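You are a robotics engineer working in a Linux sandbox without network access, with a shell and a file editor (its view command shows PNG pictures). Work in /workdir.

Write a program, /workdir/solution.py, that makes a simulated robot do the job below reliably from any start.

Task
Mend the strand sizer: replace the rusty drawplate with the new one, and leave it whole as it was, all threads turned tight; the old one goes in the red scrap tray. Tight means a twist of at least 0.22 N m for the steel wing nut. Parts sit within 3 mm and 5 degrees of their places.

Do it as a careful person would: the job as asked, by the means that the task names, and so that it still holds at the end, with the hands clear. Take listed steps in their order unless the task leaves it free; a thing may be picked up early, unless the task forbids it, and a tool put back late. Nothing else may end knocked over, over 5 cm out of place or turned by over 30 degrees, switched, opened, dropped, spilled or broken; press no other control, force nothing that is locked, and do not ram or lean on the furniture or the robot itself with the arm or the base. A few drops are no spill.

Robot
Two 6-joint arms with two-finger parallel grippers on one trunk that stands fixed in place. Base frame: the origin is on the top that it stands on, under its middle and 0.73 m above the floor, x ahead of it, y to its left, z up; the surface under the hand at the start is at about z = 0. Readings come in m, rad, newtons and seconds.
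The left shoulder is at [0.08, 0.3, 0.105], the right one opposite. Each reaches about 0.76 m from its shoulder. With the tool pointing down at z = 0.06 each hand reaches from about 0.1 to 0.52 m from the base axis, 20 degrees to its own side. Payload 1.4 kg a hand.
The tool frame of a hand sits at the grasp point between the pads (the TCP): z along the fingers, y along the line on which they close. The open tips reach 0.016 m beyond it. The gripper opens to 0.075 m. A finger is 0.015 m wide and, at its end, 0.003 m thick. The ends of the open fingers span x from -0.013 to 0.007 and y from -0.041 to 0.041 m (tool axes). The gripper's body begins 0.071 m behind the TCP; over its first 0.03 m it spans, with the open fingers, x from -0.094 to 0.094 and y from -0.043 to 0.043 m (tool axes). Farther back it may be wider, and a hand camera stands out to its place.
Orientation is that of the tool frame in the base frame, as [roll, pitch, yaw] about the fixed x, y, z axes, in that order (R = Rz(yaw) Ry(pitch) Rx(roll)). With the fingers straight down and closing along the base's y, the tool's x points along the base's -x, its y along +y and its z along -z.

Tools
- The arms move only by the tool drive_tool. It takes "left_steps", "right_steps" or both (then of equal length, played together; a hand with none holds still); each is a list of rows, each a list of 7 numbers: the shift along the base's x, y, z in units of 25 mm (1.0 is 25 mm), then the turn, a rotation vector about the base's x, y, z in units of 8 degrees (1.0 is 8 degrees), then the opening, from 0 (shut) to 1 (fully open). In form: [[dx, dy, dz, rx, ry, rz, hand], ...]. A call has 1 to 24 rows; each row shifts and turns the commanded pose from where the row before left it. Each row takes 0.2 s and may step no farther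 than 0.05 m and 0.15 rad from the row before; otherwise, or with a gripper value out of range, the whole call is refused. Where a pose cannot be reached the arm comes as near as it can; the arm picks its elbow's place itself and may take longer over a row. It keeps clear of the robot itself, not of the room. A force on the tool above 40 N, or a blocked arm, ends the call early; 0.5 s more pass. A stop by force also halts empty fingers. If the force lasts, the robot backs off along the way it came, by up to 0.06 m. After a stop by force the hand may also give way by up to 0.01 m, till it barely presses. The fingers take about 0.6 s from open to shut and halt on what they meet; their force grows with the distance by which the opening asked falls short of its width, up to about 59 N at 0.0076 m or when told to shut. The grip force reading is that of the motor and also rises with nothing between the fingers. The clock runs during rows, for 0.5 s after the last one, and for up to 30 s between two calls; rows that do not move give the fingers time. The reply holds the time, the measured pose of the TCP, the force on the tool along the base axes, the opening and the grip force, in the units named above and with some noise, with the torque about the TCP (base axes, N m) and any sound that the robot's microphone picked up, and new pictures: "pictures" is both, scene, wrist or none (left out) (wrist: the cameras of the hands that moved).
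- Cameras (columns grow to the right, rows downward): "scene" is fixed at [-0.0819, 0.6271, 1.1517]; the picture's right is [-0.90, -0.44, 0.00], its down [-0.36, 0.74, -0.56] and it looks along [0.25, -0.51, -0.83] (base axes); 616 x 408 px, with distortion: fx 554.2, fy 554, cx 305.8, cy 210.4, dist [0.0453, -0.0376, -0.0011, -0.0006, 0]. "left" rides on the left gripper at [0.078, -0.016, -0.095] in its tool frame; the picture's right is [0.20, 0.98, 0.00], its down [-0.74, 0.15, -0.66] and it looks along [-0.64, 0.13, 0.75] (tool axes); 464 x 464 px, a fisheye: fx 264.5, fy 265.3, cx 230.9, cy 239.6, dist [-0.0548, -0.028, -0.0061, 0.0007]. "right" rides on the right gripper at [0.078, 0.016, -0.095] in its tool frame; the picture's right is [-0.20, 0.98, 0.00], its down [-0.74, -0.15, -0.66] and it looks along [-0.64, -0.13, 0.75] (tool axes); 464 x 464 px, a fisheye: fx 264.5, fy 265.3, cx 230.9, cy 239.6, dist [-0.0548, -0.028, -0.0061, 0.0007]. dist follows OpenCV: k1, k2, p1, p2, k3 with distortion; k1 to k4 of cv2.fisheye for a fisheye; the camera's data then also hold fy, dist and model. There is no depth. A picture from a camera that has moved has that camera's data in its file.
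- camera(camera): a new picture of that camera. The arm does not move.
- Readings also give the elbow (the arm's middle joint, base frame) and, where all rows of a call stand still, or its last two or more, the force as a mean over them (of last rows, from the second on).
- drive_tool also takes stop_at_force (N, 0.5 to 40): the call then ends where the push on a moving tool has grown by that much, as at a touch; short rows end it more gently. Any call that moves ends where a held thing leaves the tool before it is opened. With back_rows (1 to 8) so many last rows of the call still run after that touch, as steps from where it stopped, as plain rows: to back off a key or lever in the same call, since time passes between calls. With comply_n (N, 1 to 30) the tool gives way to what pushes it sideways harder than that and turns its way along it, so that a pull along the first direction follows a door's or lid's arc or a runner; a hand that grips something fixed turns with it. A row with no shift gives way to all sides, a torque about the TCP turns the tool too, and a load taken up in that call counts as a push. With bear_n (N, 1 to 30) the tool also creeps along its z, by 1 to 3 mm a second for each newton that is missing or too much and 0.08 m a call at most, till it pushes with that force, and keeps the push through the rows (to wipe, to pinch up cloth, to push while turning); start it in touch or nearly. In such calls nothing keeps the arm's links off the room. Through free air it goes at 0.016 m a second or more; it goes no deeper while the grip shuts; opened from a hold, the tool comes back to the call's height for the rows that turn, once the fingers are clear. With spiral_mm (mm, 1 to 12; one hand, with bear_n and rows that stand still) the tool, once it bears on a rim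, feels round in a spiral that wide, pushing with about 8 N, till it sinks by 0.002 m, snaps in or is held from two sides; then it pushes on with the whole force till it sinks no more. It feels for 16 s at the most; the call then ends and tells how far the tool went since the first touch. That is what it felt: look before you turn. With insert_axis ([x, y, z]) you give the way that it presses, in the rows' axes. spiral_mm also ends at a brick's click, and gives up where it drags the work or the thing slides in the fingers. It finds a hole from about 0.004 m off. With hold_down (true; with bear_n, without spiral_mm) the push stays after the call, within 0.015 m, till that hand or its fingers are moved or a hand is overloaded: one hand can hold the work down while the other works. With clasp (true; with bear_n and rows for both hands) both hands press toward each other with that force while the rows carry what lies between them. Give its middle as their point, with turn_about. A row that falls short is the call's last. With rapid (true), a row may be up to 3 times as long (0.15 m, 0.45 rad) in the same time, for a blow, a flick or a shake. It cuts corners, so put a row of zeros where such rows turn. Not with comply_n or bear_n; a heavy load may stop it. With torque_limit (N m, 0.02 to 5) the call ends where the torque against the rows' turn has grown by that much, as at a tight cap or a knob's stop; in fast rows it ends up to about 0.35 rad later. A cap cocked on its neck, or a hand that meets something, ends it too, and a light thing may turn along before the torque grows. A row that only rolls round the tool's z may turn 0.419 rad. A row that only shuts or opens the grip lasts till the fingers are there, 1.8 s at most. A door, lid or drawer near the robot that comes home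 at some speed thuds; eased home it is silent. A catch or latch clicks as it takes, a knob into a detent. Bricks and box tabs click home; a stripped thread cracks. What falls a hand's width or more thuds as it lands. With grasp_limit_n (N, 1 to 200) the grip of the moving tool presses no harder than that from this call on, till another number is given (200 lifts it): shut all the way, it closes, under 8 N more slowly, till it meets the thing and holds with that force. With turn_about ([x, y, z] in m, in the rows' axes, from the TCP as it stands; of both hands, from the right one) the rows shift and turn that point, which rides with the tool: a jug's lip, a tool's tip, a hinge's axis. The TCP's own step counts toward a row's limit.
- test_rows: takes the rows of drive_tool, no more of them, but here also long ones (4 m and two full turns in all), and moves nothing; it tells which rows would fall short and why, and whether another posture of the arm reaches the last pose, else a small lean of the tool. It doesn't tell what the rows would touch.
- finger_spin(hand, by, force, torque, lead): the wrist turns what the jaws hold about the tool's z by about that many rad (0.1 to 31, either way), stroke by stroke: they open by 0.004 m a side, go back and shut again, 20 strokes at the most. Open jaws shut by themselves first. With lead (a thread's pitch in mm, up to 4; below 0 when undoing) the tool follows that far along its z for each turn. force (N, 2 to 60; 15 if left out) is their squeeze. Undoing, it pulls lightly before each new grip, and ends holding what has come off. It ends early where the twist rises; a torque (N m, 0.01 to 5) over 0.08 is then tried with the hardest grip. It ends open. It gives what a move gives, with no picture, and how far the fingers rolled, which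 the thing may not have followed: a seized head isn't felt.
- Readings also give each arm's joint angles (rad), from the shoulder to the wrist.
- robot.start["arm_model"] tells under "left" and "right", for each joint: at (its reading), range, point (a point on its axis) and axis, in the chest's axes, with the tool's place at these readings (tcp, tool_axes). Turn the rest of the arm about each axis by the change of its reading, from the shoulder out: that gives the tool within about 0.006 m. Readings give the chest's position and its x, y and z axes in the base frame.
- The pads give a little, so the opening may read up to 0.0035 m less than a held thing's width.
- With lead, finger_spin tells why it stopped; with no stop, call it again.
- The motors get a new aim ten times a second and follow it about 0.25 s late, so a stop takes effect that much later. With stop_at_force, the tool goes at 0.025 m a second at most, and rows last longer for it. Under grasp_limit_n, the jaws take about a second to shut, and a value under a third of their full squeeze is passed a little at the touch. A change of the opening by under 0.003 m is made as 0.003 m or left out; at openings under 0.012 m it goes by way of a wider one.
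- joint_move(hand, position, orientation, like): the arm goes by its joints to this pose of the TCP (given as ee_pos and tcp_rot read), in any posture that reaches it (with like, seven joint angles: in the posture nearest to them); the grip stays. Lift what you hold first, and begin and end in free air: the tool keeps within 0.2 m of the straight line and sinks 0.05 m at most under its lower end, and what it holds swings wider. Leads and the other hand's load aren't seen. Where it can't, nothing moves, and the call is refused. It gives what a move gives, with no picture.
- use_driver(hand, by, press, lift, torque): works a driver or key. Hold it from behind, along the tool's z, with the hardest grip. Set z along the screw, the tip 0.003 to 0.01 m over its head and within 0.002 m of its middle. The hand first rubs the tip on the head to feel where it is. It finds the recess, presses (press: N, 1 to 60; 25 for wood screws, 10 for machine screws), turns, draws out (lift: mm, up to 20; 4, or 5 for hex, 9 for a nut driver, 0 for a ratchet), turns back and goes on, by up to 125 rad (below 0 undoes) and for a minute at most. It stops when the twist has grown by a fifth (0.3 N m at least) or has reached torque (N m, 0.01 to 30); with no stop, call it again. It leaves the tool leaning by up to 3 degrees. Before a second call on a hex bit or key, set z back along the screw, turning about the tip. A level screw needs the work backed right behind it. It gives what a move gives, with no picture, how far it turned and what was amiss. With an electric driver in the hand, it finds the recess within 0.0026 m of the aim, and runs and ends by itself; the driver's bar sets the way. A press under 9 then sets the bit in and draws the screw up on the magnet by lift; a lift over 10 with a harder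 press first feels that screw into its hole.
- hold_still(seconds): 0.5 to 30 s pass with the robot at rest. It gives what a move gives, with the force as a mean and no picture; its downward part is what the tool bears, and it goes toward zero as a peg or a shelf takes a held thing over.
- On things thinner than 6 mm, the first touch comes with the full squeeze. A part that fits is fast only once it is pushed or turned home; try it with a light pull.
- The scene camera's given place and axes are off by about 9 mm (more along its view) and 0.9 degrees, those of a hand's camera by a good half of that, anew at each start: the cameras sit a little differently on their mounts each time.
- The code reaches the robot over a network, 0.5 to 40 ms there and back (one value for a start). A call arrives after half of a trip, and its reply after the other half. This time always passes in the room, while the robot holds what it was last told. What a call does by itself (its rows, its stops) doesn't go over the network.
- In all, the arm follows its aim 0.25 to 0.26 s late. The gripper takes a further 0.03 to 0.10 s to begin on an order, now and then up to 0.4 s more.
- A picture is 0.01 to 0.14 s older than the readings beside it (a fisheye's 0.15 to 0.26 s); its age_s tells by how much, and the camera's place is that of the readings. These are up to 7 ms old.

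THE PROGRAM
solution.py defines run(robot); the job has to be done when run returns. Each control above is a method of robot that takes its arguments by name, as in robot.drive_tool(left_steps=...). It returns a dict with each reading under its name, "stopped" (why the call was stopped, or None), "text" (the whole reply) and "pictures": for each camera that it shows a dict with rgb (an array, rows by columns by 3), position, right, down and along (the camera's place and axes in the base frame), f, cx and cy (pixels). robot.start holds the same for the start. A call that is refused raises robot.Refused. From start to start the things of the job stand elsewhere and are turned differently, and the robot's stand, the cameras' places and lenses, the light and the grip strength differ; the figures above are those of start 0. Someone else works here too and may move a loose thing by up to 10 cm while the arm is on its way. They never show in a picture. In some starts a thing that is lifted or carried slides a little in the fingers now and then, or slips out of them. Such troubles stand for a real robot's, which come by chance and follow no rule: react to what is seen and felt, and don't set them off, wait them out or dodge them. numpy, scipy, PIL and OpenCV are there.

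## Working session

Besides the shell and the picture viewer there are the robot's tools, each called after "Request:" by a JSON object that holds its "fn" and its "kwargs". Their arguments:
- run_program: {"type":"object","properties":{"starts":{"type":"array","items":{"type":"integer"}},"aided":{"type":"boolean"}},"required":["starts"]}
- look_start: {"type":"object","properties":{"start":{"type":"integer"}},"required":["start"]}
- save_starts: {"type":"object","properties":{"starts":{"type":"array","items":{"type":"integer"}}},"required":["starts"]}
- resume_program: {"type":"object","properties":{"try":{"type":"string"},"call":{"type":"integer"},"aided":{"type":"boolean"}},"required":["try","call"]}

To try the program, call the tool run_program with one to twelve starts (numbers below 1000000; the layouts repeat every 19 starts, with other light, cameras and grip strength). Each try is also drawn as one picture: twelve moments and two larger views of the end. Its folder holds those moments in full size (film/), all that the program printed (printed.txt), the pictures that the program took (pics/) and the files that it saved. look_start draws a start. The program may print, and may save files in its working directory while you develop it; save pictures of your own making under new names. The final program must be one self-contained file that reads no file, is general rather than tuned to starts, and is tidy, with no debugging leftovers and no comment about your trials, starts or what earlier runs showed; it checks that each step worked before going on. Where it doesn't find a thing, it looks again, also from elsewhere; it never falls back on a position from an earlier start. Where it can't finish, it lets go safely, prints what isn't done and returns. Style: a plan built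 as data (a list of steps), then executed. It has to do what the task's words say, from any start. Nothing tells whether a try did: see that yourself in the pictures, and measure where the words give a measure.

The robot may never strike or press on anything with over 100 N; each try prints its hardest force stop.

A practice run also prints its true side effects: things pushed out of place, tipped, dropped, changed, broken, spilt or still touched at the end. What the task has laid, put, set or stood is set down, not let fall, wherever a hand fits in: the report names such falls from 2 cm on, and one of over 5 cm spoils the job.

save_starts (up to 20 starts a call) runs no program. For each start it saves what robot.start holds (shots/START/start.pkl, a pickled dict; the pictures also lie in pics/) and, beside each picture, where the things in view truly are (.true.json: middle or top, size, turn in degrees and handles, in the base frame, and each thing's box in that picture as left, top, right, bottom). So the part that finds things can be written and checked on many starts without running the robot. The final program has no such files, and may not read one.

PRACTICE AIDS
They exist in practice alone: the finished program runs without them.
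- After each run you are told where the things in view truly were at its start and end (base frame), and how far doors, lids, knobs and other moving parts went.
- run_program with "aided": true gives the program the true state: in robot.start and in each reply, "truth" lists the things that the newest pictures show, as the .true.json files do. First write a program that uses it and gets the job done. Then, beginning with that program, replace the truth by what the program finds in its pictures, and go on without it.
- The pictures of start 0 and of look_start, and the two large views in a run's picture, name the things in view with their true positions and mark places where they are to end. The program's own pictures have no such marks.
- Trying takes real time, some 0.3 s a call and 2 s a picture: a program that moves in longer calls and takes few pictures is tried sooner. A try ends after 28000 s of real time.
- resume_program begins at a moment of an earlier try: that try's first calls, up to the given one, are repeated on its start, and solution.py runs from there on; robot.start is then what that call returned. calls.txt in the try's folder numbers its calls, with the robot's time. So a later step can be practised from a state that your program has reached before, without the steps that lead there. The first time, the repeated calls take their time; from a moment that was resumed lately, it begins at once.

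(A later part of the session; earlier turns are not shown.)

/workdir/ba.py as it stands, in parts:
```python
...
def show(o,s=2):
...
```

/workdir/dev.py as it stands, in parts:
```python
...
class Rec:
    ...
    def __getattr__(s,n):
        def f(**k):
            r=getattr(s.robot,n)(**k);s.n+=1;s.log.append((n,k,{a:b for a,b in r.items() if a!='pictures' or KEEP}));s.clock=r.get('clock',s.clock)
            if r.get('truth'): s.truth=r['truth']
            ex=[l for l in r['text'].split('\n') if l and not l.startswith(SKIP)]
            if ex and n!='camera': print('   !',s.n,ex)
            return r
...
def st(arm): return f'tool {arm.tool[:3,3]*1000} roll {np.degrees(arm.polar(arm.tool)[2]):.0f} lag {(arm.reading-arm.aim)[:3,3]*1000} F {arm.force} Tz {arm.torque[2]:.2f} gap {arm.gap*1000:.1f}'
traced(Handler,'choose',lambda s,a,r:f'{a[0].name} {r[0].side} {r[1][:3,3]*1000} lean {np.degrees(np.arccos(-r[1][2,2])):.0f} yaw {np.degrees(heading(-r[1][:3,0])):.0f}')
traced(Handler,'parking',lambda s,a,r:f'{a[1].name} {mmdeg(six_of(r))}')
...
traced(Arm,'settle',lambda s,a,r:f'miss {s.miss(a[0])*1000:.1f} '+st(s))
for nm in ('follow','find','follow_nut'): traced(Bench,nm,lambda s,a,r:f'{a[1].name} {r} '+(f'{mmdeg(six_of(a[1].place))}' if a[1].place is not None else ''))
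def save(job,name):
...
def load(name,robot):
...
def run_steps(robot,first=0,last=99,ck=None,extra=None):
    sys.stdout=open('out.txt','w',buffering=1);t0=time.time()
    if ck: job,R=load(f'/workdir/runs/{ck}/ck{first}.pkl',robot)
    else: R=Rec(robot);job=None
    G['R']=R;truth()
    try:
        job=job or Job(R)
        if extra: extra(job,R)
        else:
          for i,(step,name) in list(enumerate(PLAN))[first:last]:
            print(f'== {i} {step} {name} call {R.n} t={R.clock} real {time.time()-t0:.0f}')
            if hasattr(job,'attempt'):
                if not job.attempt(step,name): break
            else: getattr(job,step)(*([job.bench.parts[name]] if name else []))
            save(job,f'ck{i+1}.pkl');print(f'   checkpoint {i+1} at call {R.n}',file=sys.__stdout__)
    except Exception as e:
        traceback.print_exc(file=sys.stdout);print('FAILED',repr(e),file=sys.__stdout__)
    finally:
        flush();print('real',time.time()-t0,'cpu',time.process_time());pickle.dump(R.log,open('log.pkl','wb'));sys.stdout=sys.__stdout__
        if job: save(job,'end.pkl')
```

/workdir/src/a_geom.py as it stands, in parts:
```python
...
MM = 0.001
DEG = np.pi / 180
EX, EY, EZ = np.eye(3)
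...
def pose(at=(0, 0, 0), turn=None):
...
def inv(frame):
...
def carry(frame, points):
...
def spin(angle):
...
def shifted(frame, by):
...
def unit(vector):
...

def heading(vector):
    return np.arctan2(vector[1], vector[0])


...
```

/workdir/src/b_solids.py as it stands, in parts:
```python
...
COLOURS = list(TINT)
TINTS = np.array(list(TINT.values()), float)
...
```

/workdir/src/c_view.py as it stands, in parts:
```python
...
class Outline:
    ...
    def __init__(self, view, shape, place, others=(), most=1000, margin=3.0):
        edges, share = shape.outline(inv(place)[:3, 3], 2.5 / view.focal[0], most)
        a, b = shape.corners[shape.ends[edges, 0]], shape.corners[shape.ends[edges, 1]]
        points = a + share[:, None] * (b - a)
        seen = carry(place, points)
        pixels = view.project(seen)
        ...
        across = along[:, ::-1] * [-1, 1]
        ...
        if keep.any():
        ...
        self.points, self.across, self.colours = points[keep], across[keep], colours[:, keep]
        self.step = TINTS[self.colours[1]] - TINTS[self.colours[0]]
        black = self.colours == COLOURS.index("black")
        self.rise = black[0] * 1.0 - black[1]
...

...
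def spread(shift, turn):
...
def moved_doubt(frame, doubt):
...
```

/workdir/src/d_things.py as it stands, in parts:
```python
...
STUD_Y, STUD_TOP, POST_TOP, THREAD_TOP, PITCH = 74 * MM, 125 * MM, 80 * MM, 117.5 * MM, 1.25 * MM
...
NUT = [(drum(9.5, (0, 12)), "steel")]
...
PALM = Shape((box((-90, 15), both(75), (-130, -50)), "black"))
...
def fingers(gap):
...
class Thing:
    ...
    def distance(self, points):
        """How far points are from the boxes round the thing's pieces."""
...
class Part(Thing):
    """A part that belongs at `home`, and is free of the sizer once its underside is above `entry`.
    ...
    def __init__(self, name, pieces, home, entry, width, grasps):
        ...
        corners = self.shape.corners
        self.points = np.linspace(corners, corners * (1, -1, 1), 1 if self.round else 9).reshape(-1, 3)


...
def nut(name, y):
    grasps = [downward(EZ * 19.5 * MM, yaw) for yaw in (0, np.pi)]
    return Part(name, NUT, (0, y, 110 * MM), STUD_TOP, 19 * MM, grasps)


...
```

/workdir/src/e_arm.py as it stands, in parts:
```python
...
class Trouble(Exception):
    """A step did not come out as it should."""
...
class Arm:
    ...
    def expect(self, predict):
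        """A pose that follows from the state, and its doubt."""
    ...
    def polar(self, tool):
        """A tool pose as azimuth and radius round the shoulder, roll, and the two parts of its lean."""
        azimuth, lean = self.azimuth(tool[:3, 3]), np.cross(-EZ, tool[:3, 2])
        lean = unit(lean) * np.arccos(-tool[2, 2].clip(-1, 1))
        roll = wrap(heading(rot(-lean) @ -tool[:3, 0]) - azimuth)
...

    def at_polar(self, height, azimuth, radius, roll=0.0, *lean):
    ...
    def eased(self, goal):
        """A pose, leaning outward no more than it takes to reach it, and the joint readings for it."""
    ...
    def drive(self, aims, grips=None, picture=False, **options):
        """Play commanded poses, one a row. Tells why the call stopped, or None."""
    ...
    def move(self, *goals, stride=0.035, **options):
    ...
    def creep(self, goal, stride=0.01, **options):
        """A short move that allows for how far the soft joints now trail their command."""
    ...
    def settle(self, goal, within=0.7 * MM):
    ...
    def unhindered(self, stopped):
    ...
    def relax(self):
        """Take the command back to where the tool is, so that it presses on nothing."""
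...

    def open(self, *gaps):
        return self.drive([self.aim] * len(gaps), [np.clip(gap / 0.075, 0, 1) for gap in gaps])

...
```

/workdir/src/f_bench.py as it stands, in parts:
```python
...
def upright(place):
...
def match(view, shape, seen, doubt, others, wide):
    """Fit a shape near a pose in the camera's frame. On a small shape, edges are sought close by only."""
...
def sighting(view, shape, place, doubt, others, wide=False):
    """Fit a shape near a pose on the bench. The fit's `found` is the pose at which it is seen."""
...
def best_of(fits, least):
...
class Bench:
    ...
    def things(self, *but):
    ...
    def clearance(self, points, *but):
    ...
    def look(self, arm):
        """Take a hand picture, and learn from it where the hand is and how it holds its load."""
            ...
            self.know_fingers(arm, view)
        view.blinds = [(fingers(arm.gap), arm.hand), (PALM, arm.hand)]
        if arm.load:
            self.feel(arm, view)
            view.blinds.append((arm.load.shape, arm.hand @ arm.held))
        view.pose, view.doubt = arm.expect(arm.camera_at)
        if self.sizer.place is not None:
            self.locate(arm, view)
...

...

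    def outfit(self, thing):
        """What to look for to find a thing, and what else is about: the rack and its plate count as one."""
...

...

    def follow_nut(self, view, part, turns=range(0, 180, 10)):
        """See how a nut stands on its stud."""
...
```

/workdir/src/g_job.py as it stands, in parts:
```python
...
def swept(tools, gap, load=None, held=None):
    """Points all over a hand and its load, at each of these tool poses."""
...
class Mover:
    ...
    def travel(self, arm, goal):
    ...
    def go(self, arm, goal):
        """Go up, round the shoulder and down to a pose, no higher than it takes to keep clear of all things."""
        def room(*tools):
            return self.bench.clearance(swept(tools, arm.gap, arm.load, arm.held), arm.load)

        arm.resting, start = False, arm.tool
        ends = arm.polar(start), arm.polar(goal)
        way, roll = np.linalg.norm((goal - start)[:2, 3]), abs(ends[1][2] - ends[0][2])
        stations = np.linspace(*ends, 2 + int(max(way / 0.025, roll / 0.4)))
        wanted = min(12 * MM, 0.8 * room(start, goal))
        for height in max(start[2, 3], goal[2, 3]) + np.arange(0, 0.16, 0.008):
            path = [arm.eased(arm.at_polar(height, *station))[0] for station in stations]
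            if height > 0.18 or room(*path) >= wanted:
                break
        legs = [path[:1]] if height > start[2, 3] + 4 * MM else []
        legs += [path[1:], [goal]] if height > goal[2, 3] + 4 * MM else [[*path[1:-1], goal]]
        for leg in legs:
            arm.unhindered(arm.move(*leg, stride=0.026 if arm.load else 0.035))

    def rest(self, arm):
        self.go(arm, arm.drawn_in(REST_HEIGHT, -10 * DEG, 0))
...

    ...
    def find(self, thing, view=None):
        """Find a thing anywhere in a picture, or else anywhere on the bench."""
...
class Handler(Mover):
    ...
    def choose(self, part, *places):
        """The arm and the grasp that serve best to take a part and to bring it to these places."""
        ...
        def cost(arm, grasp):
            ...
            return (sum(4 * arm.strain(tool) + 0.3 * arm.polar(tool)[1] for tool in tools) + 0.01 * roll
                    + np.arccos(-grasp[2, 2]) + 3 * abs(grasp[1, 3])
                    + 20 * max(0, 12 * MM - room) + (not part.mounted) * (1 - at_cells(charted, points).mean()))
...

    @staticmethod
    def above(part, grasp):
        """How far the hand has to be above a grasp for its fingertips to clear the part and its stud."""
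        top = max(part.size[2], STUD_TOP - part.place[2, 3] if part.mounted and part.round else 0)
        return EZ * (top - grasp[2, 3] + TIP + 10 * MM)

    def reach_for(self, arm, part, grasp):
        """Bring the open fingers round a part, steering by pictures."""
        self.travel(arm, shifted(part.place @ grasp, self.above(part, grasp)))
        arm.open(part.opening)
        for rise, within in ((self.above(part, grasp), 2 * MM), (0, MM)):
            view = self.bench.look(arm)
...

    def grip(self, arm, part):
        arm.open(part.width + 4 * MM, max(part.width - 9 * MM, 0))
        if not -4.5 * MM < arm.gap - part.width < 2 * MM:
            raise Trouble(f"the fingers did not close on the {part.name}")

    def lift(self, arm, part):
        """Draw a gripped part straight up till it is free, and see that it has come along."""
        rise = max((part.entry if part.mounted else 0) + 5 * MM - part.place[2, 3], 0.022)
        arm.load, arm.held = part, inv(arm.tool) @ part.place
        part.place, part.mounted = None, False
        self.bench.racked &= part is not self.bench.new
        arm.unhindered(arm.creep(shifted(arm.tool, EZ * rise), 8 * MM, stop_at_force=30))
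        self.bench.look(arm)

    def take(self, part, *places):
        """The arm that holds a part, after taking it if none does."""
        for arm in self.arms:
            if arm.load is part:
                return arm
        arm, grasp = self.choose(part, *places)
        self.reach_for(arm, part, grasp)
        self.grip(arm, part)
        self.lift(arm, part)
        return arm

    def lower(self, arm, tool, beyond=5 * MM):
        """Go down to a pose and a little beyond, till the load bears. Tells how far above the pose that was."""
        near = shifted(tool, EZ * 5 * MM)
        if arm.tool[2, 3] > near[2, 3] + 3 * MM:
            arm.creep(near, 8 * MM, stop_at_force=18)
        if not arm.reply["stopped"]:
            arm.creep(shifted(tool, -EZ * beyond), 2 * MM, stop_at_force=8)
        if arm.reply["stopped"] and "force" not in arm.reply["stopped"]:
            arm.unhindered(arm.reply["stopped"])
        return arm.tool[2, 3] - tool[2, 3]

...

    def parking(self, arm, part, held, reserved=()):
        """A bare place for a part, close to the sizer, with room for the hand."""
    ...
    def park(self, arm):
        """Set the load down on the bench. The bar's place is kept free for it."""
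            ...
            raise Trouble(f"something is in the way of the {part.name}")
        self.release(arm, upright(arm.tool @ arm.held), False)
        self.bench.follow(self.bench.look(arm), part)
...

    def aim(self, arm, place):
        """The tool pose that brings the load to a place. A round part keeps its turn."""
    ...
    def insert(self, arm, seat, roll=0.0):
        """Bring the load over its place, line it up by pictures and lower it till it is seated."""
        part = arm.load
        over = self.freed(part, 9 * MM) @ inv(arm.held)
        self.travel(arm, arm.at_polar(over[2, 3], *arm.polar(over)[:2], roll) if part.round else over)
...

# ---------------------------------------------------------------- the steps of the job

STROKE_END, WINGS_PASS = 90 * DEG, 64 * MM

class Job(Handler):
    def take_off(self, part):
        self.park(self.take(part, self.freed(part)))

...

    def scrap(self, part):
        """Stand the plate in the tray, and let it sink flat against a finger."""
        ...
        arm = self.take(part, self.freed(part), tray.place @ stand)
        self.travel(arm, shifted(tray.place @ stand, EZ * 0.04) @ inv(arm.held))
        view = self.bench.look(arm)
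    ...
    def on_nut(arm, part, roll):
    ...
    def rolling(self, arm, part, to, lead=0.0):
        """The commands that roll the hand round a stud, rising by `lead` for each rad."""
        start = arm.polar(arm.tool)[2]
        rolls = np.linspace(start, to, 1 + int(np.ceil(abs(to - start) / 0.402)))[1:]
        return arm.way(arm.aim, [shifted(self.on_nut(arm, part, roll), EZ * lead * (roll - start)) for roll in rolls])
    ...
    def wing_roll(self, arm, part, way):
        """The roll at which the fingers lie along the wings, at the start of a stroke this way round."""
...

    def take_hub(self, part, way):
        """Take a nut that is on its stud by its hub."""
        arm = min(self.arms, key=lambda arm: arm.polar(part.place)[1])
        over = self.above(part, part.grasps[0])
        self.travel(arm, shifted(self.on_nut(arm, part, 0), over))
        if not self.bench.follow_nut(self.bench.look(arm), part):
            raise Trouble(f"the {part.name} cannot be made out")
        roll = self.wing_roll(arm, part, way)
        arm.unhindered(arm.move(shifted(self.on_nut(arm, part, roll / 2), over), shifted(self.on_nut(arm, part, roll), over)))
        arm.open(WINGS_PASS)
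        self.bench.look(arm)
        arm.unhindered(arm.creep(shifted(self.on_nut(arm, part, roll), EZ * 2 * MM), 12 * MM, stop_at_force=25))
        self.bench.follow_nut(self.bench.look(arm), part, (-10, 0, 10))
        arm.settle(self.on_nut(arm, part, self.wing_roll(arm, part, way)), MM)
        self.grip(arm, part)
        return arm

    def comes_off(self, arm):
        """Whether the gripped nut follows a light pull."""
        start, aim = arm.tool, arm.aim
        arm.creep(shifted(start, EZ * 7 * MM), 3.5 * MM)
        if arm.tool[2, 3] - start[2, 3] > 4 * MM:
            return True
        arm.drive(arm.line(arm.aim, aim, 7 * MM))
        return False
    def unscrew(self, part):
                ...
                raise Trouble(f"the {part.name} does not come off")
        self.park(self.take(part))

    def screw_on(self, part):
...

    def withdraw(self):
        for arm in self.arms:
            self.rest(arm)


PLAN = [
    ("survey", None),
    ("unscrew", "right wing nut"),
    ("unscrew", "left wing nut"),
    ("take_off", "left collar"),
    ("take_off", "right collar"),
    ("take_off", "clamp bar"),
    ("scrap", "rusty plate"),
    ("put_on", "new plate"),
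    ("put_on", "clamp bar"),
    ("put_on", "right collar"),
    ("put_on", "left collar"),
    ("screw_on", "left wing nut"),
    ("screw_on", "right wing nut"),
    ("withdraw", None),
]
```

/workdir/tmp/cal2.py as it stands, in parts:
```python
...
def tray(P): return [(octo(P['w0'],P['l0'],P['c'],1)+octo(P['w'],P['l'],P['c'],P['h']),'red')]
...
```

```bash
cd /workdir && cat > ed.py <<'E'
def sub(p,a,b):
    p=p if '/' in p or p.endswith('.py') else {'a':'src/a_geom.py','b':'src/b_solids.py','c':'src/c_view.py','d':'src/d_things.py','e':'src/e_arm.py','f':'src/f_bench.py','g':'src/g_job.py'}[p]
    s=open(p).read();assert s.count(a)==1,(p,s.count(a),a);open(p,'w').write(s.replace(a,b))
def cut(p,a,b,new):
    """replace from marker a up to (not including) marker b"""
    p=p if '/' in p or p.endswith('.py') else {'a':'src/a_geom.py','b':'src/b_solids.py','c':'src/c_view.py','d':'src/d_things.py','e':'src/e_arm.py','f':'src/f_bench.py','g':'src/g_job.py'}[p]
    s=open(p).read();assert s.count(a)==1,(p,s.count(a),a);i=s.index(a);j=s.index(b,i+1) if b else len(s);open(p,'w').write(s[:i]+new+s[j:])
E
python3 - <<'E'
from ed import *
sub('c','''        self.step = TINTS[self.colours[1]] - TINTS[self.colours[0]]
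''','''        mirror = (self.colours == COLOURS.index("steel")).any(0)
        self.step = (TINTS[self.colours[1]] - TINTS[self.colours[0]]) * ~mirror[:, None]
''')
sub('d','''1 if self.round else 9).reshape(-1, 3)''','''1 if self.round else 15).reshape(-1, 3)''')
sub('a','''def heading(vector):''','''def slant(frame):
    """The angle between a frame's z and the vertical."""
    return np.arccos(min(abs(frame[2, 2]), 1))


def heading(vector):''')
sub('e','''        lean = unit(lean) * np.arccos(-tool[2, 2].clip(-1, 1))''','''        lean = unit(lean) * slant(tool)''')
sub('e','''    def open(self, *gaps):
        return self.drive([self.aim] * len(gaps), [np.clip(gap / 0.075, 0, 1) for gap in gaps])''','''    def open(self, *gaps, **options):
        return self.drive([self.aim] * len(gaps), [np.clip(gap / 0.075, 0, 1) for gap in gaps], **options)''')
cut('f','''        view.blinds = [(fingers(arm.gap), arm.hand), (PALM, arm.hand)]''','''        if self.sizer.place is not None:''','''        view.blinds = [(fingers(arm.gap), arm.hand), (PALM, arm.hand)]
        view.pose, view.doubt = arm.expect(arm.camera_at)
        if arm.load:
            self.feel(arm, view)
            view.blinds.append((arm.load.shape, arm.hand @ arm.held))
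''')
cut('f','''    @staticmethod
    def feel''','''    def outfit''','''    def feel(self, arm, view):
        """See how the load sits in the fingers: as it did, or else slid down and swung."""
        part, seen = arm.load, arm.hand @ arm.held
        others = view.blinds + [(thing.shape, inv(view.pose) @ thing.place) for thing in self.things()]
        for slid, (along, down, swing) in enumerate([(0.7, 0.25, 0.7), (1.5, 4, 6)]):
            doubt = spread(np.array([along, 0.4, down]) * MM, np.array([0.5, swing, 4 if part.round else 0.7]) * DEG)
            doubt = moved_doubt(pose(turn=inv(arm.held)), doubt)
            fit = best_of((match(view, part.shape, seen @ spin(turn), doubt, others, slid) for turn in part.wobble),
                          part.likeness)
            view.felt = fit is not None and (slid or np.linalg.norm((fit.place - seen)[:3, 3]) < 1.6 * MM)
            if view.felt:
                arm.held = inv(arm.hand) @ fit.place
                return

''')
sub('f','''    def follow_nut(''','''    def seated(self, view, part):
        """Whether a part is seen to sit in its place."""
        doubt = spread(np.array([0.5, 0.5, 2]) * MM, np.array([1.5, 1.5, 1]) * DEG)
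        fit = best_of((sighting(view, part.shape, part.home, doubt, self.things(part), wide) for wide in (False, True)),
                      part.likeness)
        if fit:
            part.place = fit.found
        return fit is not None and abs(carry(fit.found, part.points) - carry(part.home, part.points)).max() < 2.5 * MM

    def follow_nut(''')
cut('g','''        def room(*tools):''','''    def rest(self''','''        arm.resting, start = False, arm.tool
        ends = arm.polar(start), arm.polar(goal)
        way, roll = np.linalg.norm((goal - start)[:2, 3]), abs(ends[1][2] - ends[0][2])
        stations = np.linspace(*ends, 3 + 2 * int(max(way / 0.022, roll / 0.38)))
        for height in max(start[2, 3], goal[2, 3]) + np.arange(0, 0.2, 0.006):
            path = [arm.eased(arm.at_polar(height, *station))[0] for station in stations]
            if height > 0.19 or self.bench.clearance(swept(path, arm.gap, arm.load, arm.held), arm.load) > 8 * MM:
                break
        legs = [path[:1]] if height > start[2, 3] + 4 * MM else []
        legs += [path[2::2], [goal]] if height > goal[2, 3] + 4 * MM else [[*path[2:-1:2], goal]]
        for leg in legs:
            arm.unhindered(arm.move(*leg, stride=0.028 if arm.load else 0.035))

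''')
sub('g','np.arccos(-grasp[2, 2])','slant(grasp)')
sub('dev.py','np.arccos(-r[1][2,2])','slant(r[1])')
cut('g','''    def grip(self''','''    def lower(self''','''    def grip(self, arm, part):
        arm.open(part.width + 4 * MM, max(part.width - 9 * MM, 0), grasp_limit_n=200)
        if not -4.5 * MM < arm.gap - part.width < 2 * MM:
            raise Trouble(f"the fingers did not close on the {part.name}")

    def lift(self, arm, part):
        """Draw a gripped part straight up till it is free, and see how it has come along."""
        arm.load, arm.held = part, inv(arm.tool) @ part.place
        part.place, part.mounted = None, False
        self.bench.racked &= part is not self.bench.new
        self.draw_up(arm)
        self.bench.look(arm)

    @staticmethod
    def draw_up(arm):
        part, place = arm.load, arm.tool @ arm.held
        threaded = np.linalg.norm((place - part.home)[:2, 3]) < 0.01
        rise = part.entry + 10 * MM - place[2, 3] if threaded else 0.026
        if rise > 2 * MM:
            arm.unhindered(arm.creep(shifted(arm.tool, EZ * rise), 8 * MM, stop_at_force=30))

    def take(self, part, *places):
        """The arm that holds a part, after taking it if none does."""
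        for arm in self.arms:
            if arm.load is part:
                return arm
        if part.place is None:
            self.find(part)
        arm, grasp = self.choose(part, *places)
        self.reach_for(arm, part, grasp)
        self.grip(arm, part)
        self.lift(arm, part)
        return arm

''')
cut('g','''        near = shifted(tool, EZ * 5 * MM)''','''    def parking(''','''        near, stopped = shifted(tool, EZ * 5 * MM), None
        if arm.tool[2, 3] > near[2, 3] + 3 * MM:
            stopped = arm.creep(near, 8 * MM, stop_at_force=18)
        stopped = stopped or arm.creep(shifted(tool, -EZ * beyond), 2 * MM, stop_at_force=8)
        if stopped and "force" not in stopped:
            arm.unhindered(stopped)
        return arm.tool[2, 3] - tool[2, 3]

    def release(self, arm, place):
        """Let go of a load that stands at this place, and draw the hand up clear of it."""
        part, grasp = arm.load, inv(arm.held)
        arm.relax()
        arm.load, part.place = None, place
        arm.open(part.width + 4 * MM, part.opening)
        arm.unhindered(arm.move(shifted(arm.tool, self.above(part, grasp)), stride=0.015))

''')
sub('g','self.release(arm, upright(arm.tool @ arm.held), False)','self.release(arm, upright(arm.tool @ arm.held))')
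sub('g','''STUD_TOP - part.place[2, 3] if part.mounted and part.round else 0)''','''STUD_TOP - part.place[2, 3] if part.round and part.place[2, 3] > POST_TOP else 0)''')
cut('g','''    @staticmethod
    def freed''','''    def aim(self''','''    @staticmethod
    def freed(part, by=6 * MM):
        """A part's place straight above its home, just free of the sizer."""
        return pose([*part.home[:2, 3], part.entry + by])

    def sidestep(self, arm):
        """Take a plate to the side of the sizer, so that it passes the studs at a distance."""
        beside = shifted(self.freed(arm.load, 10 * MM), EX * np.sign(arm.shoulder[0]) * 0.045)
        self.travel(arm, beside @ inv(arm.held))

''')
cut('g','''        over = self.freed(part, 9 * MM)''','''

# ---------------------------------------------------------------- the steps''','''        over = self.freed(part, 10 * MM) @ inv(arm.held)
        if part.entry < STUD_TOP and np.linalg.norm((arm.tool - over)[:2, 3]) > 0.01:
            self.sidestep(arm)
        self.travel(arm, arm.at_polar(over[2, 3], *arm.polar(over)[:2], roll) if part.round else over)
        for rise, within in ((7 * MM, MM), (4 * MM, 0.6 * MM)):
            self.bench.look(arm)
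            arm.settle(self.aim(arm, self.freed(part, rise)), within)
        if self.lower(arm, self.aim(arm, self.freed(part, -4 * MM)), 2 * MM) > MM:
            raise Trouble(f"the {part.name} did not go in")
        if self.lower(arm, self.aim(arm, seat)) > 3.5 * MM:
            raise Trouble(f"the {part.name} stuck on its way down")
''')
cut('g','''        self.park(self.take(part, self.freed(part)))''','''    def scrap(''','''        if part.mounted or part.place is None:
            self.park(self.take(part, self.freed(part)))

    def put_on(self, part):
        arm = self.take(part, self.freed(part), part.home)
        self.insert(arm, part.home)
        self.release(arm, part.home)
        if not self.bench.seated(self.bench.look(arm), part):
            raise Trouble(f"the {part.name} does not sit in its place")
        part.place, part.mounted = part.home, True

''')
sub('g','''        self.travel(arm, shifted(tray.place @ stand, EZ * 0.04) @ inv(arm.held))''','''        if np.linalg.norm(arm.tool[:2, 3]) < 0.03:
            self.sidestep(arm)
        self.travel(arm, shifted(tray.place @ stand, EZ * 0.04) @ inv(arm.held))''')
cut('g','''    def take_hub(''','''    def comes_off''','''    def take_hub(self, part, way):
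        """Take a nut that is on its stud by its hub. Where the wings were misjudged, a light grip finds the way."""
        arm = min(self.arms, key=lambda arm: arm.polar(part.place)[1])
        over = self.above(part, part.grasps[0])
        self.travel(arm, shifted(self.on_nut(arm, part, self.wing_roll(arm, part, way)), over))
        arm.open(WINGS_PASS)
        self.bench.look(arm)
        roll = arm.polar(arm.tool)[2]
        arm.settle(shifted(self.on_nut(arm, part, roll), over), 2 * MM)
        arm.unhindered(arm.creep(shifted(self.on_nut(arm, part, roll), EZ * 2 * MM), 12 * MM, stop_at_force=25))
        self.bench.follow_nut(self.bench.look(arm), part)
        for _ in range(7):
            roll = self.wing_roll(arm, part, way)
            arm.unhindered(arm.drive(self.rolling(arm, part, roll)))
            arm.settle(self.on_nut(arm, part, roll), MM)
            arm.open(0, grasp_limit_n=8)
            if arm.gap < part.width + 1.5 * MM:
                self.grip(arm, part)
                return arm
            arm.open(WINGS_PASS)
            part.place = part.place @ spin(27 * DEG)
        raise Trouble(f"the fingers do not get at the hub of the {part.name}")

''')
sub('g','''        rolls = np.linspace(start, to, 1 + int(np.ceil(abs(to - start) / 0.402)))[1:]''','''        rolls = np.linspace(start, to, 2 + int(abs(to - start) / 0.402))[1:]''')
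sub('g','''        self.park(self.take(part))
''','''        self.take_off(part)
''')
sub('d','''    return Part(name, NUT, (0, y, 110 * MM), STUD_TOP, 19 * MM, grasps)''','''    part = Part(name, NUT, (0, y, 110 * MM), STUD_TOP, 19 * MM, grasps)
    part.place = part.home @ spin(np.pi / 2)
    return part''')
sub('g','''    def withdraw(self):
        for arm in self.arms:
            self.rest(arm)
''','''    def withdraw(self):
        for arm in self.arms:
            self.rest(arm)

    # ---- going through the plan

    def recover(self):
        """After a trouble: note what has left the fingers, and bring the hand up into free air."""
        for arm in self.arms:
            if arm.load and arm.gap < max(arm.load.width - 6 * MM, 0.7 * MM):
                arm.load = None
            if arm.load:
                self.draw_up(arm)
            elif not arm.resting:
                arm.open(min(arm.gap + 0.02, 0.075))
                arm.move(shifted(arm.tool, EZ * np.clip(0.155 - arm.tool[2, 3], 0.005, 0.05)), stride=0.015)

    def attempt(self, step, name):
        """Do a step of the plan, anew after a trouble. Tells whether it is done."""
        for tried in range(4):
            try:
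                if tried:
                    self.recover()
                getattr(self, step)(*([self.bench.parts[name]] if name else []))
                return True
            except (Trouble, self.robot.Refused) as trouble:
                print(f"{step} {name or ''}: {trouble}")
        return False
''')
sub('dev.py',"for nm in ('follow','find','follow_nut')","for nm in ('follow','find','follow_nut','seated')")
sub('dev.py',"            if ex and n!='camera': print('   !',s.n,ex)","            if ex and n!='camera': print('   !',s.n,[e[:95] for e in ex])")
sub('dev.py',"                if not job.attempt(step,name): break","                if not job.attempt(step,name): print('GAVE UP',i,step,name,file=sys.__stdout__);break")
sub('dev.py',"save(job,f'ck{i+1}.pkl');print(f'   checkpoint {i+1} at call {R.n}',file=sys.__stdout__)","save(job,f'ck{i+1}.pkl')")
E
cat > solution.py <<'E'
import sys; sys.path.insert(0,'/workdir')
import dev
def run(robot): dev.run_steps(robot,7,99,ck='018_start3')
E
python3 -c "import dev"
```

```text
(no output)
```

Request:
{"fn": "resume_program", "kwargs": {"try": "018_start3", "call": 244}}

```text
start 3: the program ran to its end; ended at 753 s after 251 calls; force stops 0; side effects: none; picture: runs/020_start3/film.png
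truly, at the start (base frame, m): new drawplate middle [0.23, -0.29, 0.034], turned -90.0 degrees; green clamp bar middle [0.23, -0.04, 0.088], turned -90.0 degrees; brass collar middle [0.23, 0.034, 0.103], turned -90.0 degrees; brass collar middle [0.23, -0.114, 0.103], turned -90.0 degrees; steel wing nut middle [0.23, 0.034, 0.122], turned -90.0 degrees; steel wing nut middle [0.23, -0.114, 0.122], turned -90.0 degrees; rusty drawplate middle [0.23, -0.04, 0.052], turned -90.0 degrees; sizer scrap top [0.25, 0.22, 0.004], turned -90.0 degrees; red scrap tray middle [0.25, 0.22, 0.015], turned -90.0 degrees; leaflet middle [0.49, -0.01, 0.133], turned -89.0 degrees; narrow key stave middle [0.335, 0.72, 0.073], turned 180.0 degrees
truly, at the end (base frame, m): new drawplate middle [0.23, -0.041, 0.052], turned -90.0 degrees; green clamp bar middle [0.23, -0.04, 0.088], turned -90.0 degrees; brass collar middle [0.231, 0.034, 0.103], turned -87.0 degrees; brass collar middle [0.231, -0.113, 0.103], turned -131.0 degrees; steel wing nut middle [0.23, 0.034, 0.122], turned -4.0 degrees; steel wing nut middle [0.23, -0.114, 0.122], turned -82.0 degrees; rusty drawplate middle [0.231, 0.221, 0.005], turned -91.0 degrees; sizer scrap top [0.25, 0.22, 0.004], turned -90.0 degrees; red scrap tray middle [0.25, 0.22, 0.015], turned -90.0 degrees; leaflet middle [0.49, -0.01, 0.133], turned -89.0 degrees
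```

```bash
cd /workdir; cat > show.sh <<'E'
#!/bin/bash
# show.sh rundir [from-pattern [to-pattern]]
sed -n "/${2:-==}/,/${3:-^real}/p" runs/$1/out.txt | grep -v 'File\|\^\^\|~~~' | sed "s/[\"']stopped in row \([0-9]*\) [^:]*: the force on the tool changed.*/touch \1/; s/  */ /g; s/\[ /[/g; s/ \]/]/g" | cut -c1-190
E
chmod +x show.sh; ./show.sh 020_start3 | grep -v '^ go\|^ settle'
```

```text
== 7 put_on new plate call 244 t=0 real 0
 choose #244 t=0 new plate right [0. 0. 50.] lean 0 yaw 90
 look 250 right tool [-0.84 -247.76 87.19] located False jump [0. 0. 0. 0. 0. 0.]
 follow #250 t=406.5 new plate True [-1.08 -250.24 5.8 0. 0. 0.29]
 look 253 right tool [-2.67 -250.63 57.58] located False jump [0. 0. 0. 0. 0. 0.]
 follow #253 t=409.3 new plate True [-0.94 -250.71 6.2 0. 0. -0.02]
 look 257 right tool [0.07 -251.53 80.94] located False jump [0. 0. 0. 0. 0. 0.]
 felt True held [-0.33 0.39 49.29] change [-0.07 -0.02 0.01 -0.14 0.57 0.09] at [-0.65 -251.33 31.65 -0.21 0.66 0.24]
 lift #257 t=413.0 tool [0.07 -251.53 80.94] roll 87 lag [0.2 1.4 -1.3] F [0.4 0.4 -0.8] Tz 0.00 gap 2.0
 look 262 right tool [-0.31 0.78 138.] located True jump [-0.38 -0.13 -0.54 -0.11 0.04 -0.05]
 felt False held [-0.33 0.39 49.29] change [0. 0. 0. 0. 0. 0.] at [-0.26 1.4 88.71 0.29 -0.24 -0.27]
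 look 264 right tool [-0.14 0.09 136.48] located True jump [0.43 0.12 0.09 0.04 -0.1 0.03]
 felt False held [-0.33 0.39 49.29] change [0. 0. 0. 0. 0. 0.] at [-0.15 0.44 87.2 -0.03 -0.17 0.16]
 lower #266 t=426.1 above -1.5 tool [0.52 -0.17 123.76] roll 32 lag [-0.3 1.7 -0.5] F [0.2 -0.3 -1.3] Tz 0.01 gap 2.0
 ! 268 [touch 5
 lower #268 t=430.0 above 0.8 tool [-1.16 -0. 74.39] roll 32 lag [0. 0. 0.] F [-0.6 -0.2 1.] Tz 0.00 gap 2.0
 look 272 right tool [1.94 -3.2 103.08] located True jump [0.88 -0.34 -1.24 -0.01 -0.03 -0.1]
 seated #272 t=433.1 new plate True [0.36 0. 24.39 -0. -0.13 0.13]
== 8 put_on clamp bar call 272 t=433.1 real 157
 choose #272 t=433.1 clamp bar right [0. 0. 19.5] lean 0 yaw 90
 look 276 right tool [-110.13 -4.65 47.07] located True jump [-0.48 -0.86 0.04 -0.19 0.05 0.1]
 follow #276 t=438.1 clamp bar True [-110.29 -1.12 3.15 0. 0. -0.33]
 look 279 right tool [-109.53 -0.81 24.62] located True jump [0.34 -0.96 0.18 -0.19 -0.05 -0.01]
 follow #279 t=440.5 clamp bar True [-110.64 -1.16 2.86 0. 0. -0.15]
 look 285 right tool [-111.63 -0.81 46.57] located True jump [-0.37 -0.3 -0.52 -0.05 0.1 -0.04]
 felt True held [0.26 -0.04 19.59] change [-0.38 0.28 -0.08 0.01 -0.07 0.11] at [-111.6 -1.06 26.98 -0.01 0.03 -0.09]
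 lift #285 t=446.0 tool [-111.63 -0.81 46.57] roll 12 lag [1.9 -0.6 -1.3] F [-0.4 -0.4 -0.8] Tz -0.02 gap 33.3
 look 288 right tool [1.26 0.68 153.79] located True jump [-0.67 0.16 -0.04 0.01 0.1 -0.05]
 felt True held [0.58 0.01 19.61] change [-0.06 -0.32 -0.03 0.17 0.01 0.17] at [1.38 0.01 134.18 -0.12 -0.39 0.25]
 look 290 right tool [1.11 0.17 152.01] located True jump [0.92 -0.21 0.08 -0.04 -0.19 0.05]
 felt True held [0.58 0.01 19.62] change [0. 0. -0.01 0.03 0.01 -0.] at [1.25 -0.57 132.39 -0.29 -0.43 -0.22]
 lower #292 t=453.3 above -1.1 tool [-0.14 0.3 139.52] roll 32 lag [1.8 -0.9 0.2] F [0.5 0.5 -0.7] Tz 0.01 gap 33.3
 ! 294 [touch 4
 lower #294 t=456.6 above 1.1 tool [0.11 0.25 100.68] roll 32 lag [0. 0. 0.] F [-0.7 -1.4 -0.4] Tz -0.01 gap 33.3
 look 298 right tool [0.34 1.2 122.29] located True jump [0.28 -0.01 -0.75 -0.01 -0.07 -0.07]
 seated #298 t=459.9 clamp bar True [0.12 -0.09 80.76 -0.34 0.29 -0.19]
== 9 put_on right collar call 298 t=459.9 real 232
 choose #298 t=459.9 right collar right [0. 0. 18.5] lean 0 yaw 90
 look 302 right tool [76.66 -182.77 42.73] located True jump [-0.78 0.62 0.13 0.07 0.12 -0.02]
 follow #302 t=468.9 right collar True [77.77 -181.62 1.36 0. 0. -89.98]
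 look 305 right tool [79.32 -180.54 21.2] located True jump [0.25 -0.34 -0.11 -0.03 -0.05 -0.02]
 follow #305 t=471.4 right collar True [77.64 -180.71 1.63 -0. -0. -90.]
 look 310 right tool [79.11 -179.67 45.55] located True jump [0.56 -0.26 -0.02 -0.05 -0.13 -0.03]
 felt True held [0.51 -0.1 18.9] change [-0.22 0.22 0.03 0.08 -0.05 -0.1] at [78.64 -179.76 26.64 0.04 -0.22 -90.14]
 lift #310 t=476.1 tool [79.11 -179.67 45.55] roll -18 lag [-0.4 0.6 0.3] F [-1. -0.5 -1.7] Tz -0.02 gap 20.8
 look 313 right tool [-0.21 -73.58 153.34] located True jump [0.14 -0.34 -0.27 -0.03 0.01 -0.52]
 felt True held [0.46 -0. 18.88] change [-0.1 0.05 0.03 0.04 -0.03 -0.11] at [-0.67 -73.83 134.46 0.13 0.36 -42.24]
 look 315 right tool [-0.7 -73.3 150.43] located True jump [-0.6 0.39 -0.13 0.06 0.1 0.18]
 felt True held [0.49 0.02 18.85] change [-0.02 -0.04 0.02 0.06 -0.01 -0.03] at [-1.15 -73.65 131.59 -0.03 0.09 -42.07]
 lower #320 t=485.7 above -2.0 tool [0.87 -73.84 137.81] roll 0 lag [-0.3 -0.1 0.6] F [0.9 0.4 0.9] Tz -0.02 gap 20.8
 ! 322 [touch 5
 lower #322 t=488.4 above 1.1 tool [0.28 -73.69 115.91] roll 0 lag [0. 0. 0.] F [0.4 -0.5 0.6] Tz 0.02 gap 20.8
 look 326 right tool [0.79 -72.67 150.] located True jump [-0.15 0.22 -0.91 -0.05 0.01 0.05]
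 seated #326 t=491.6 right collar True [0.18 -73.46 97.7 1.53 -1.73 0.04]
== 10 put_on left collar call 326 t=491.6 real 340
 choose #326 t=491.6 left collar left [0. 0. 18.5] lean 0 yaw -60
 look 332 left tool [-97.92 171.49 45.12] located False jump [0. 0. 0. 0. 0. 0.]
 follow #332 t=501.8 left collar True [-100.21 172.28 4.04 0. 0. -0.37]
 look 335 left tool [-100.65 171.33 24.86] located False jump [0. 0. 0. 0. 0. 0.]
 follow #335 t=504.2 left collar True [-101.36 171.74 3.66 0. 0. -0.33]
 look 339 left tool [-101.34 171.25 47.44] located False jump [0. 0. 0. 0. 0. 0.]
 felt True held [-0.31 -0.31 18.2] change [-0.02 -0.35 0.03 -0.07 -0.07 -0.02] at [-101.52 170.78 29.24 -0.18 -0.14 -0.41]
 lift #339 t=507.8 tool [-101.34 171.25 47.44] roll 9 lag [1.3 -1.1 -0.1] F [0.2 -1.2 0.1] Tz -0.02 gap 20.8
 look 342 left tool [-0.84 73.24 153.57] located True jump [-1.45 -0.2 -0.52 0.07 0.21 -0.06]
 felt True held [-0.36 -0.41 18.19] change [-0.06 -0.09 0.01 -0.07 -0.07 -0.09] at [-1.03 72.71 135.38 -0.12 -0.28 1.28]
 look 344 left tool [0.97 74.65 150.29] located True jump [0.43 -0.12 -0.02 -0.04 -0.11 0.06]
 felt True held [-0.36 -0.42 18.18] change [-0.01 -0.01 0.01 -0.07 -0.04 -0.04] at [0.72 74.24 132.11 0.21 -0.18 1.41]
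 lower #348 t=516.5 above -2.3 tool [-1.18 74.84 136.87] roll -0 lag [-0.6 0.1 -0.3] F [1.6 -1.8 0.3] Tz -0.04 gap 20.8
 ! 350 [touch 5
 lower #350 t=519.2 above 2.3 tool [-0.46 75.11 116.44] roll -0 lag [0. 0. 0.] F [-0.3 0.1 0.9] Tz 0.02 gap 20.8
 look 354 left tool [3.72 72.87 151.96] located True jump [0.52 0.24 -0.43 0.03 -0.11 0.21]
 seated #354 t=522.4 left collar True [0.28 74.08 97.25 -1.22 -0.48 -0.07]
== 11 screw_on left wing nut call 354 t=522.4 real 442
 choose #354 t=522.4 left wing nut left [0. 0. 19.5] lean 0 yaw 180
 look 358 left tool [102.38 69.54 48.48] located True jump [0.72 -0.18 1.45 -0.11 -0.16 -0.01]
 follow #358 t=526.9 left wing nut True [99.79 71.45 -0.23 0. 0. 90.87]
 look 361 left tool [99.42 72.03 21.04] located True jump [0.37 -0.04 -0.1 -0.02 -0.04 -0.02]
 follow #361 t=529.9 left wing nut True [99.5 71.79 -0.51 0. 0. 90.92]
 look 365 left tool [100.59 71.91 44.23] located True jump [0.61 -0.36 -0.24 -0.07 -0.11 0.]
 felt True held [-1.32 -0.01 19.65] change [-0.24 0.23 0. -0.12 -0.07 0.62] at [100.64 70.56 24.59 -0.25 -0.12 91.44]
 lift #365 t=533.9 tool [100.59 71.91 44.23] roll -44 lag [1.9 -1.7 -0.3] F [1.4 -1.9 -0.6] Tz 0.01 gap 17.8
 look 368 left tool [3.95 72.88 154.51] located True jump [0.48 -0.43 0.11 -0.11 -0.16 -0.3]
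 felt True held [-1.27 -0.05 19.66] change [0.06 0.04 -0.01 0.02 -0.01 -0.75] at [5.21 73.75 134.87 0.78 0.9 -148.83]
 look 371 left tool [-1.3 73.66 151.26] located True jump [0.27 0.3 0.09 0.04 -0.04 0.35]
 felt True held [-1.24 -0.09 19.67] change [0.03 0.04 -0.01 0.03 0. 0.17] at [-0.2 74.22 131.59 -0.05 -0. -148.39]
 lower #377 t=548.3 above -2.9 tool [-1.18 74.22 137.74] roll 90 lag [2.1 -0.8 -0.8] F [0.9 -1.7 0.9] Tz -0.02 gap 17.8
 ! 378 [touch 3
 lower #378 t=549.8 above -1.4 tool [-1.43 74.18 135.72] roll 90 lag [0. 0. 0.] F [-0.2 -0.2 0.2] Tz -0.02 gap 17.8
 stroke #380 t=552.8 None z 116.9 tool [0.78 73.27 136.9] roll -90 lag [1. -0.6 0.5] F [0.5 -0.5 0.9] Tz 0.01 gap 17.8
 stroke #383 t=559.2 None z 116.3 tool [0.63 73.32 137.] roll -90 lag [0.7 -0.6 1.2] F [1.6 -2.2 3.8] Tz 0.02 gap 17.8
 stroke #386 t=565.6 None z 115.6 tool [1.34 73.51 136.75] roll -90 lag [1.4 -0.4 1.5] F [-1.1 0.8 0.4] Tz 0.06 gap 17.8
 stroke #389 t=572.1 None z 115.0 tool [0.91 73.45 135.91] roll -90 lag [0.9 -0.5 1.4] F [-0.09 -2.7 5.4] Tz 0.07 gap 17.8
 stroke #392 t=578.5 None z 114.4 tool [0.18 73.36 135.61] roll -90 lag [0.2 -0.6 1.7] F [0.5 -0.3 2.3] Tz 0.07 gap 17.8
 stroke #395 t=584.4 None z 113.8 tool [0.91 73.39 134.3] roll -90 lag [0.9 -0.6 1.] F [-1.3 0.5 2.4] Tz 0.06 gap 17.8
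 stroke #398 t=590.4 None z 113.1 tool [0.88 73.61 134.21] roll -90 lag [0.9 -0.4 1.6] F [0.4 -1.4 4.6] Tz 0.06 gap 17.5
 stroke #401 t=596.6 None z 112.5 tool [0.65 73.41 133.7] roll -90 lag [0.7 -0.5 1.6] F [-0.3 -0.6 2.9] Tz 0.06 gap 17.2
 stroke #404 t=603.0 None z 111.9 tool [0.44 73.44 132.95] roll -90 lag [0.4 -0.5 1.5] F [0.41 -3.4 3.9] Tz 0.06 gap 17.2
 stroke #407 t=609.2 None z 111.3 tool [0.34 73.67 132.39] roll -90 lag [0.3 -0.3 1.7] F [0.8 -2.3 2.8] Tz 0.06 gap 17.2
 stroke #410 t=615.3 None z 110.6 tool [0.21 73.48 132.09] roll -90 lag [0.2 -0.5 2.] F [0.1 -0.3 6.2] Tz 0.02 gap 17.2
 stroke #413 t=621.4 None z 110.0 tool [-0.09 73.2 130.98] roll -90 lag [-0.1 -0.8 1.5] F [1.2 -1.9 3.1] Tz 0.05 gap 17.2
 ! 416 ['stopped in row 4 (left hand): the torque grew by the amount asked; the commanded pose is now th']
 stroke #416 t=626.7 stopped in row 4 (left hand): the torque grew by the amount asked; the commanded pose is now the measured one z 109.9 tool [-1.87 75.34 130.47] roll 46 lag [0. 0. 0.] F 
 tighten #420 t=631.1 tool [-2.3 74.88 130.53] roll 34 lag [-0.3 -0.6 -0.3] F [-0.91 2.6 0.4] Tz 0.36 gap 17.2
 look 424 left tool [-1.53 71.99 159.19] located True jump [-0.38 -0.86 -0.18 -0.13 -0.05 0.15]
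 follow_nut #424 t=634.1 left wing nut True [0. 74. 108.84 0. 0. 177.69]
== 12 screw_on right wing nut call 424 t=634.1 real 800
 choose #424 t=634.1 right wing nut right [0. 0. 19.5] lean 0 yaw -0
 look 430 right tool [89.63 -71.58 48.17] located True jump [0.18 -0.35 -0.52 0. -0.02 0.04]
 follow #430 t=645.0 right wing nut True [89.86 -71.99 0.81 0. 0. 60.19]
 look 432 right tool [89.74 -72. 23.99] located True jump [0.11 0.11 -0.03 0.02 -0.02 0.02]
 follow #432 t=647.2 right wing nut True [89.76 -72.26 0.5 0. 0. 60.52]
 look 436 right tool [90.19 -72.25 42.73] located True jump [0.08 0.14 -0.62 0.06 -0.01 -0.]
 felt True held [-0.21 0.21 18.59] change [0.03 -0.11 0.01 0.05 0.01 0.29] at [90.11 -72. 24.14 0.01 0.15 60.86]
 lift #436 t=651.2 tool [90.19 -72.25 42.73] roll 24 lag [-1. 0.7 -1.8] F [0.1 0.1 -1.4] Tz 0.00 gap 17.8
 look 439 right tool [-0.23 -73.1 153.85] located True jump [0.95 0.18 0.14 0.16 -0.14 -0.95]
 felt True held [-0.18 0.15 18.59] change [-0.03 -0.06 -0. 0.04 0.02 -0.02] at [-0.35 -72.98 135.26 -0.23 -0.3 137.65]
 look 441 right tool [-1.89 -74.15 150.29] located True jump [-1.4 0.46 0.04 -0. 0.18 0.5]
 felt True held [-0.1 0.08 18.59] change [-0.09 -0.07 -0.01 0.03 0.01 0.38] at [-1.99 -74.08 131.69 0.03 -0.01 138.5]
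 lower #444 t=661.5 above -1.6 tool [-0.02 -74.42 138.02] roll 90 lag [-1.7 -0.6 0.3] F [-0.2 0.3 0.3] Tz 0.00 gap 17.8
 ! 445 [touch 4
 lower #445 t=662.9 above -0.1 tool [0.28 -75.57 136.04] roll 90 lag [0. 0. 0.] F [-0.1 -1.4 -2.5] Tz 0.02 gap 17.8
 stroke #447 t=665.7 None z 116.9 tool [-0.9 -72.61 135.65] roll -89 lag [-0.9 1.7 -0.9] F [-2.5 -2.5 -4.3] Tz 0.03 gap 17.8
 stroke #450 t=672.1 None z 116.3 tool [0.01 -73.76 135.18] roll -89 lag [-0.1 0.3 -0.7] F [1.7 -0.1 -0.1] Tz 0.07 gap 17.8
 stroke #453 t=677.8 None z 115.6 tool [-0.26 -73.55 135.28] roll -89 lag [-0.4 0.5 0.] F [0.7 -1.3 -0.7] Tz 0.09 gap 17.8
 stroke #456 t=683.8 None z 115.0 tool [0.6 -74.22 134.54] roll -89 lag [0.5 -0.2 -0.1] F [-2. -1.5 -2.2] Tz 0.05 gap 17.8
 stroke #459 t=689.8 None z 114.4 tool [-0.29 -73.68 133.85] roll -89 lag [-0.4 0.3 -0.2] F [1. -0.7 -1.2] Tz 0.00 gap 17.8
 stroke #462 t=696.0 None z 113.8 tool [0.36 -74.42 132.82] roll -89 lag [0.3 -0.4 -0.6] F [0.4 0.5 0.2] Tz 0.05 gap 17.5
 stroke #465 t=702.4 None z 113.2 tool [0.19 -74.05 132.56] roll -89 lag [0. -0.1 -0.3] F [0.9 -0.4 -0.9] Tz 0.05 gap 17.2
 stroke #468 t=708.8 None z 112.5 tool [0.65 -74.27 131.84] roll -89 lag [0.5 -0.3 -0.4] F [2.1 -1.8 -0.3] Tz 0.09 gap 17.2
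 stroke #471 t=715.4 None z 111.9 tool [0.55 -74.31 131.11] roll -89 lag [0.4 -0.3 -0.5] F [1.4 0.5 1.3] Tz 0.08 gap 17.2
 stroke #474 t=721.4 None z 111.3 tool [0.33 -74.22 131.21] roll -89 lag [0.2 -0.2 0.2] F [2.1 -1.7 1.9] Tz 0.02 gap 17.2
 stroke #477 t=727.4 None z 110.7 tool [0.16 -74.27 130.02] roll -89 lag [0. -0.3 -0.4] F [-0.89 -2.6 -2.6] Tz 0.06 gap 17.2
 stroke #480 t=733.5 None z 110.1 tool [0.51 -74.66 129.79] roll -89 lag [0.4 -0.7 -0.] F [-0.3 -2.2 -0.3] Tz 0.00 gap 17.2
 ! 483 ['stopped in row 4 (right hand): the torque grew by the amount asked; the commanded pose is now t']
 stroke #483 t=738.9 stopped in row 4 (right hand): the torque grew by the amount asked; the commanded pose is now the measured one z 109.9 tool [-0.11 -73.33 130.31] roll 46 lag [0. 0. 0.] 
 tighten #488 t=744.5 tool [0.57 -73.26 130.25] roll 30 lag [0.8 -0.7 -0.1] F [-0.9 -0.8 0.4] Tz 0.39 gap 17.2
 look 492 right tool [0.8 -73.3 158.63] located True jump [0.17 -0.08 -0.68 -0.08 -0.06 -0.03]
 follow_nut #492 t=747.2 right wing nut True [0. -74. 110.23 0. 0. -81.43]
== 13 withdraw None call 492 t=747.2 real 1220
real 1233.8458125591278 cpu 31.763538973
```

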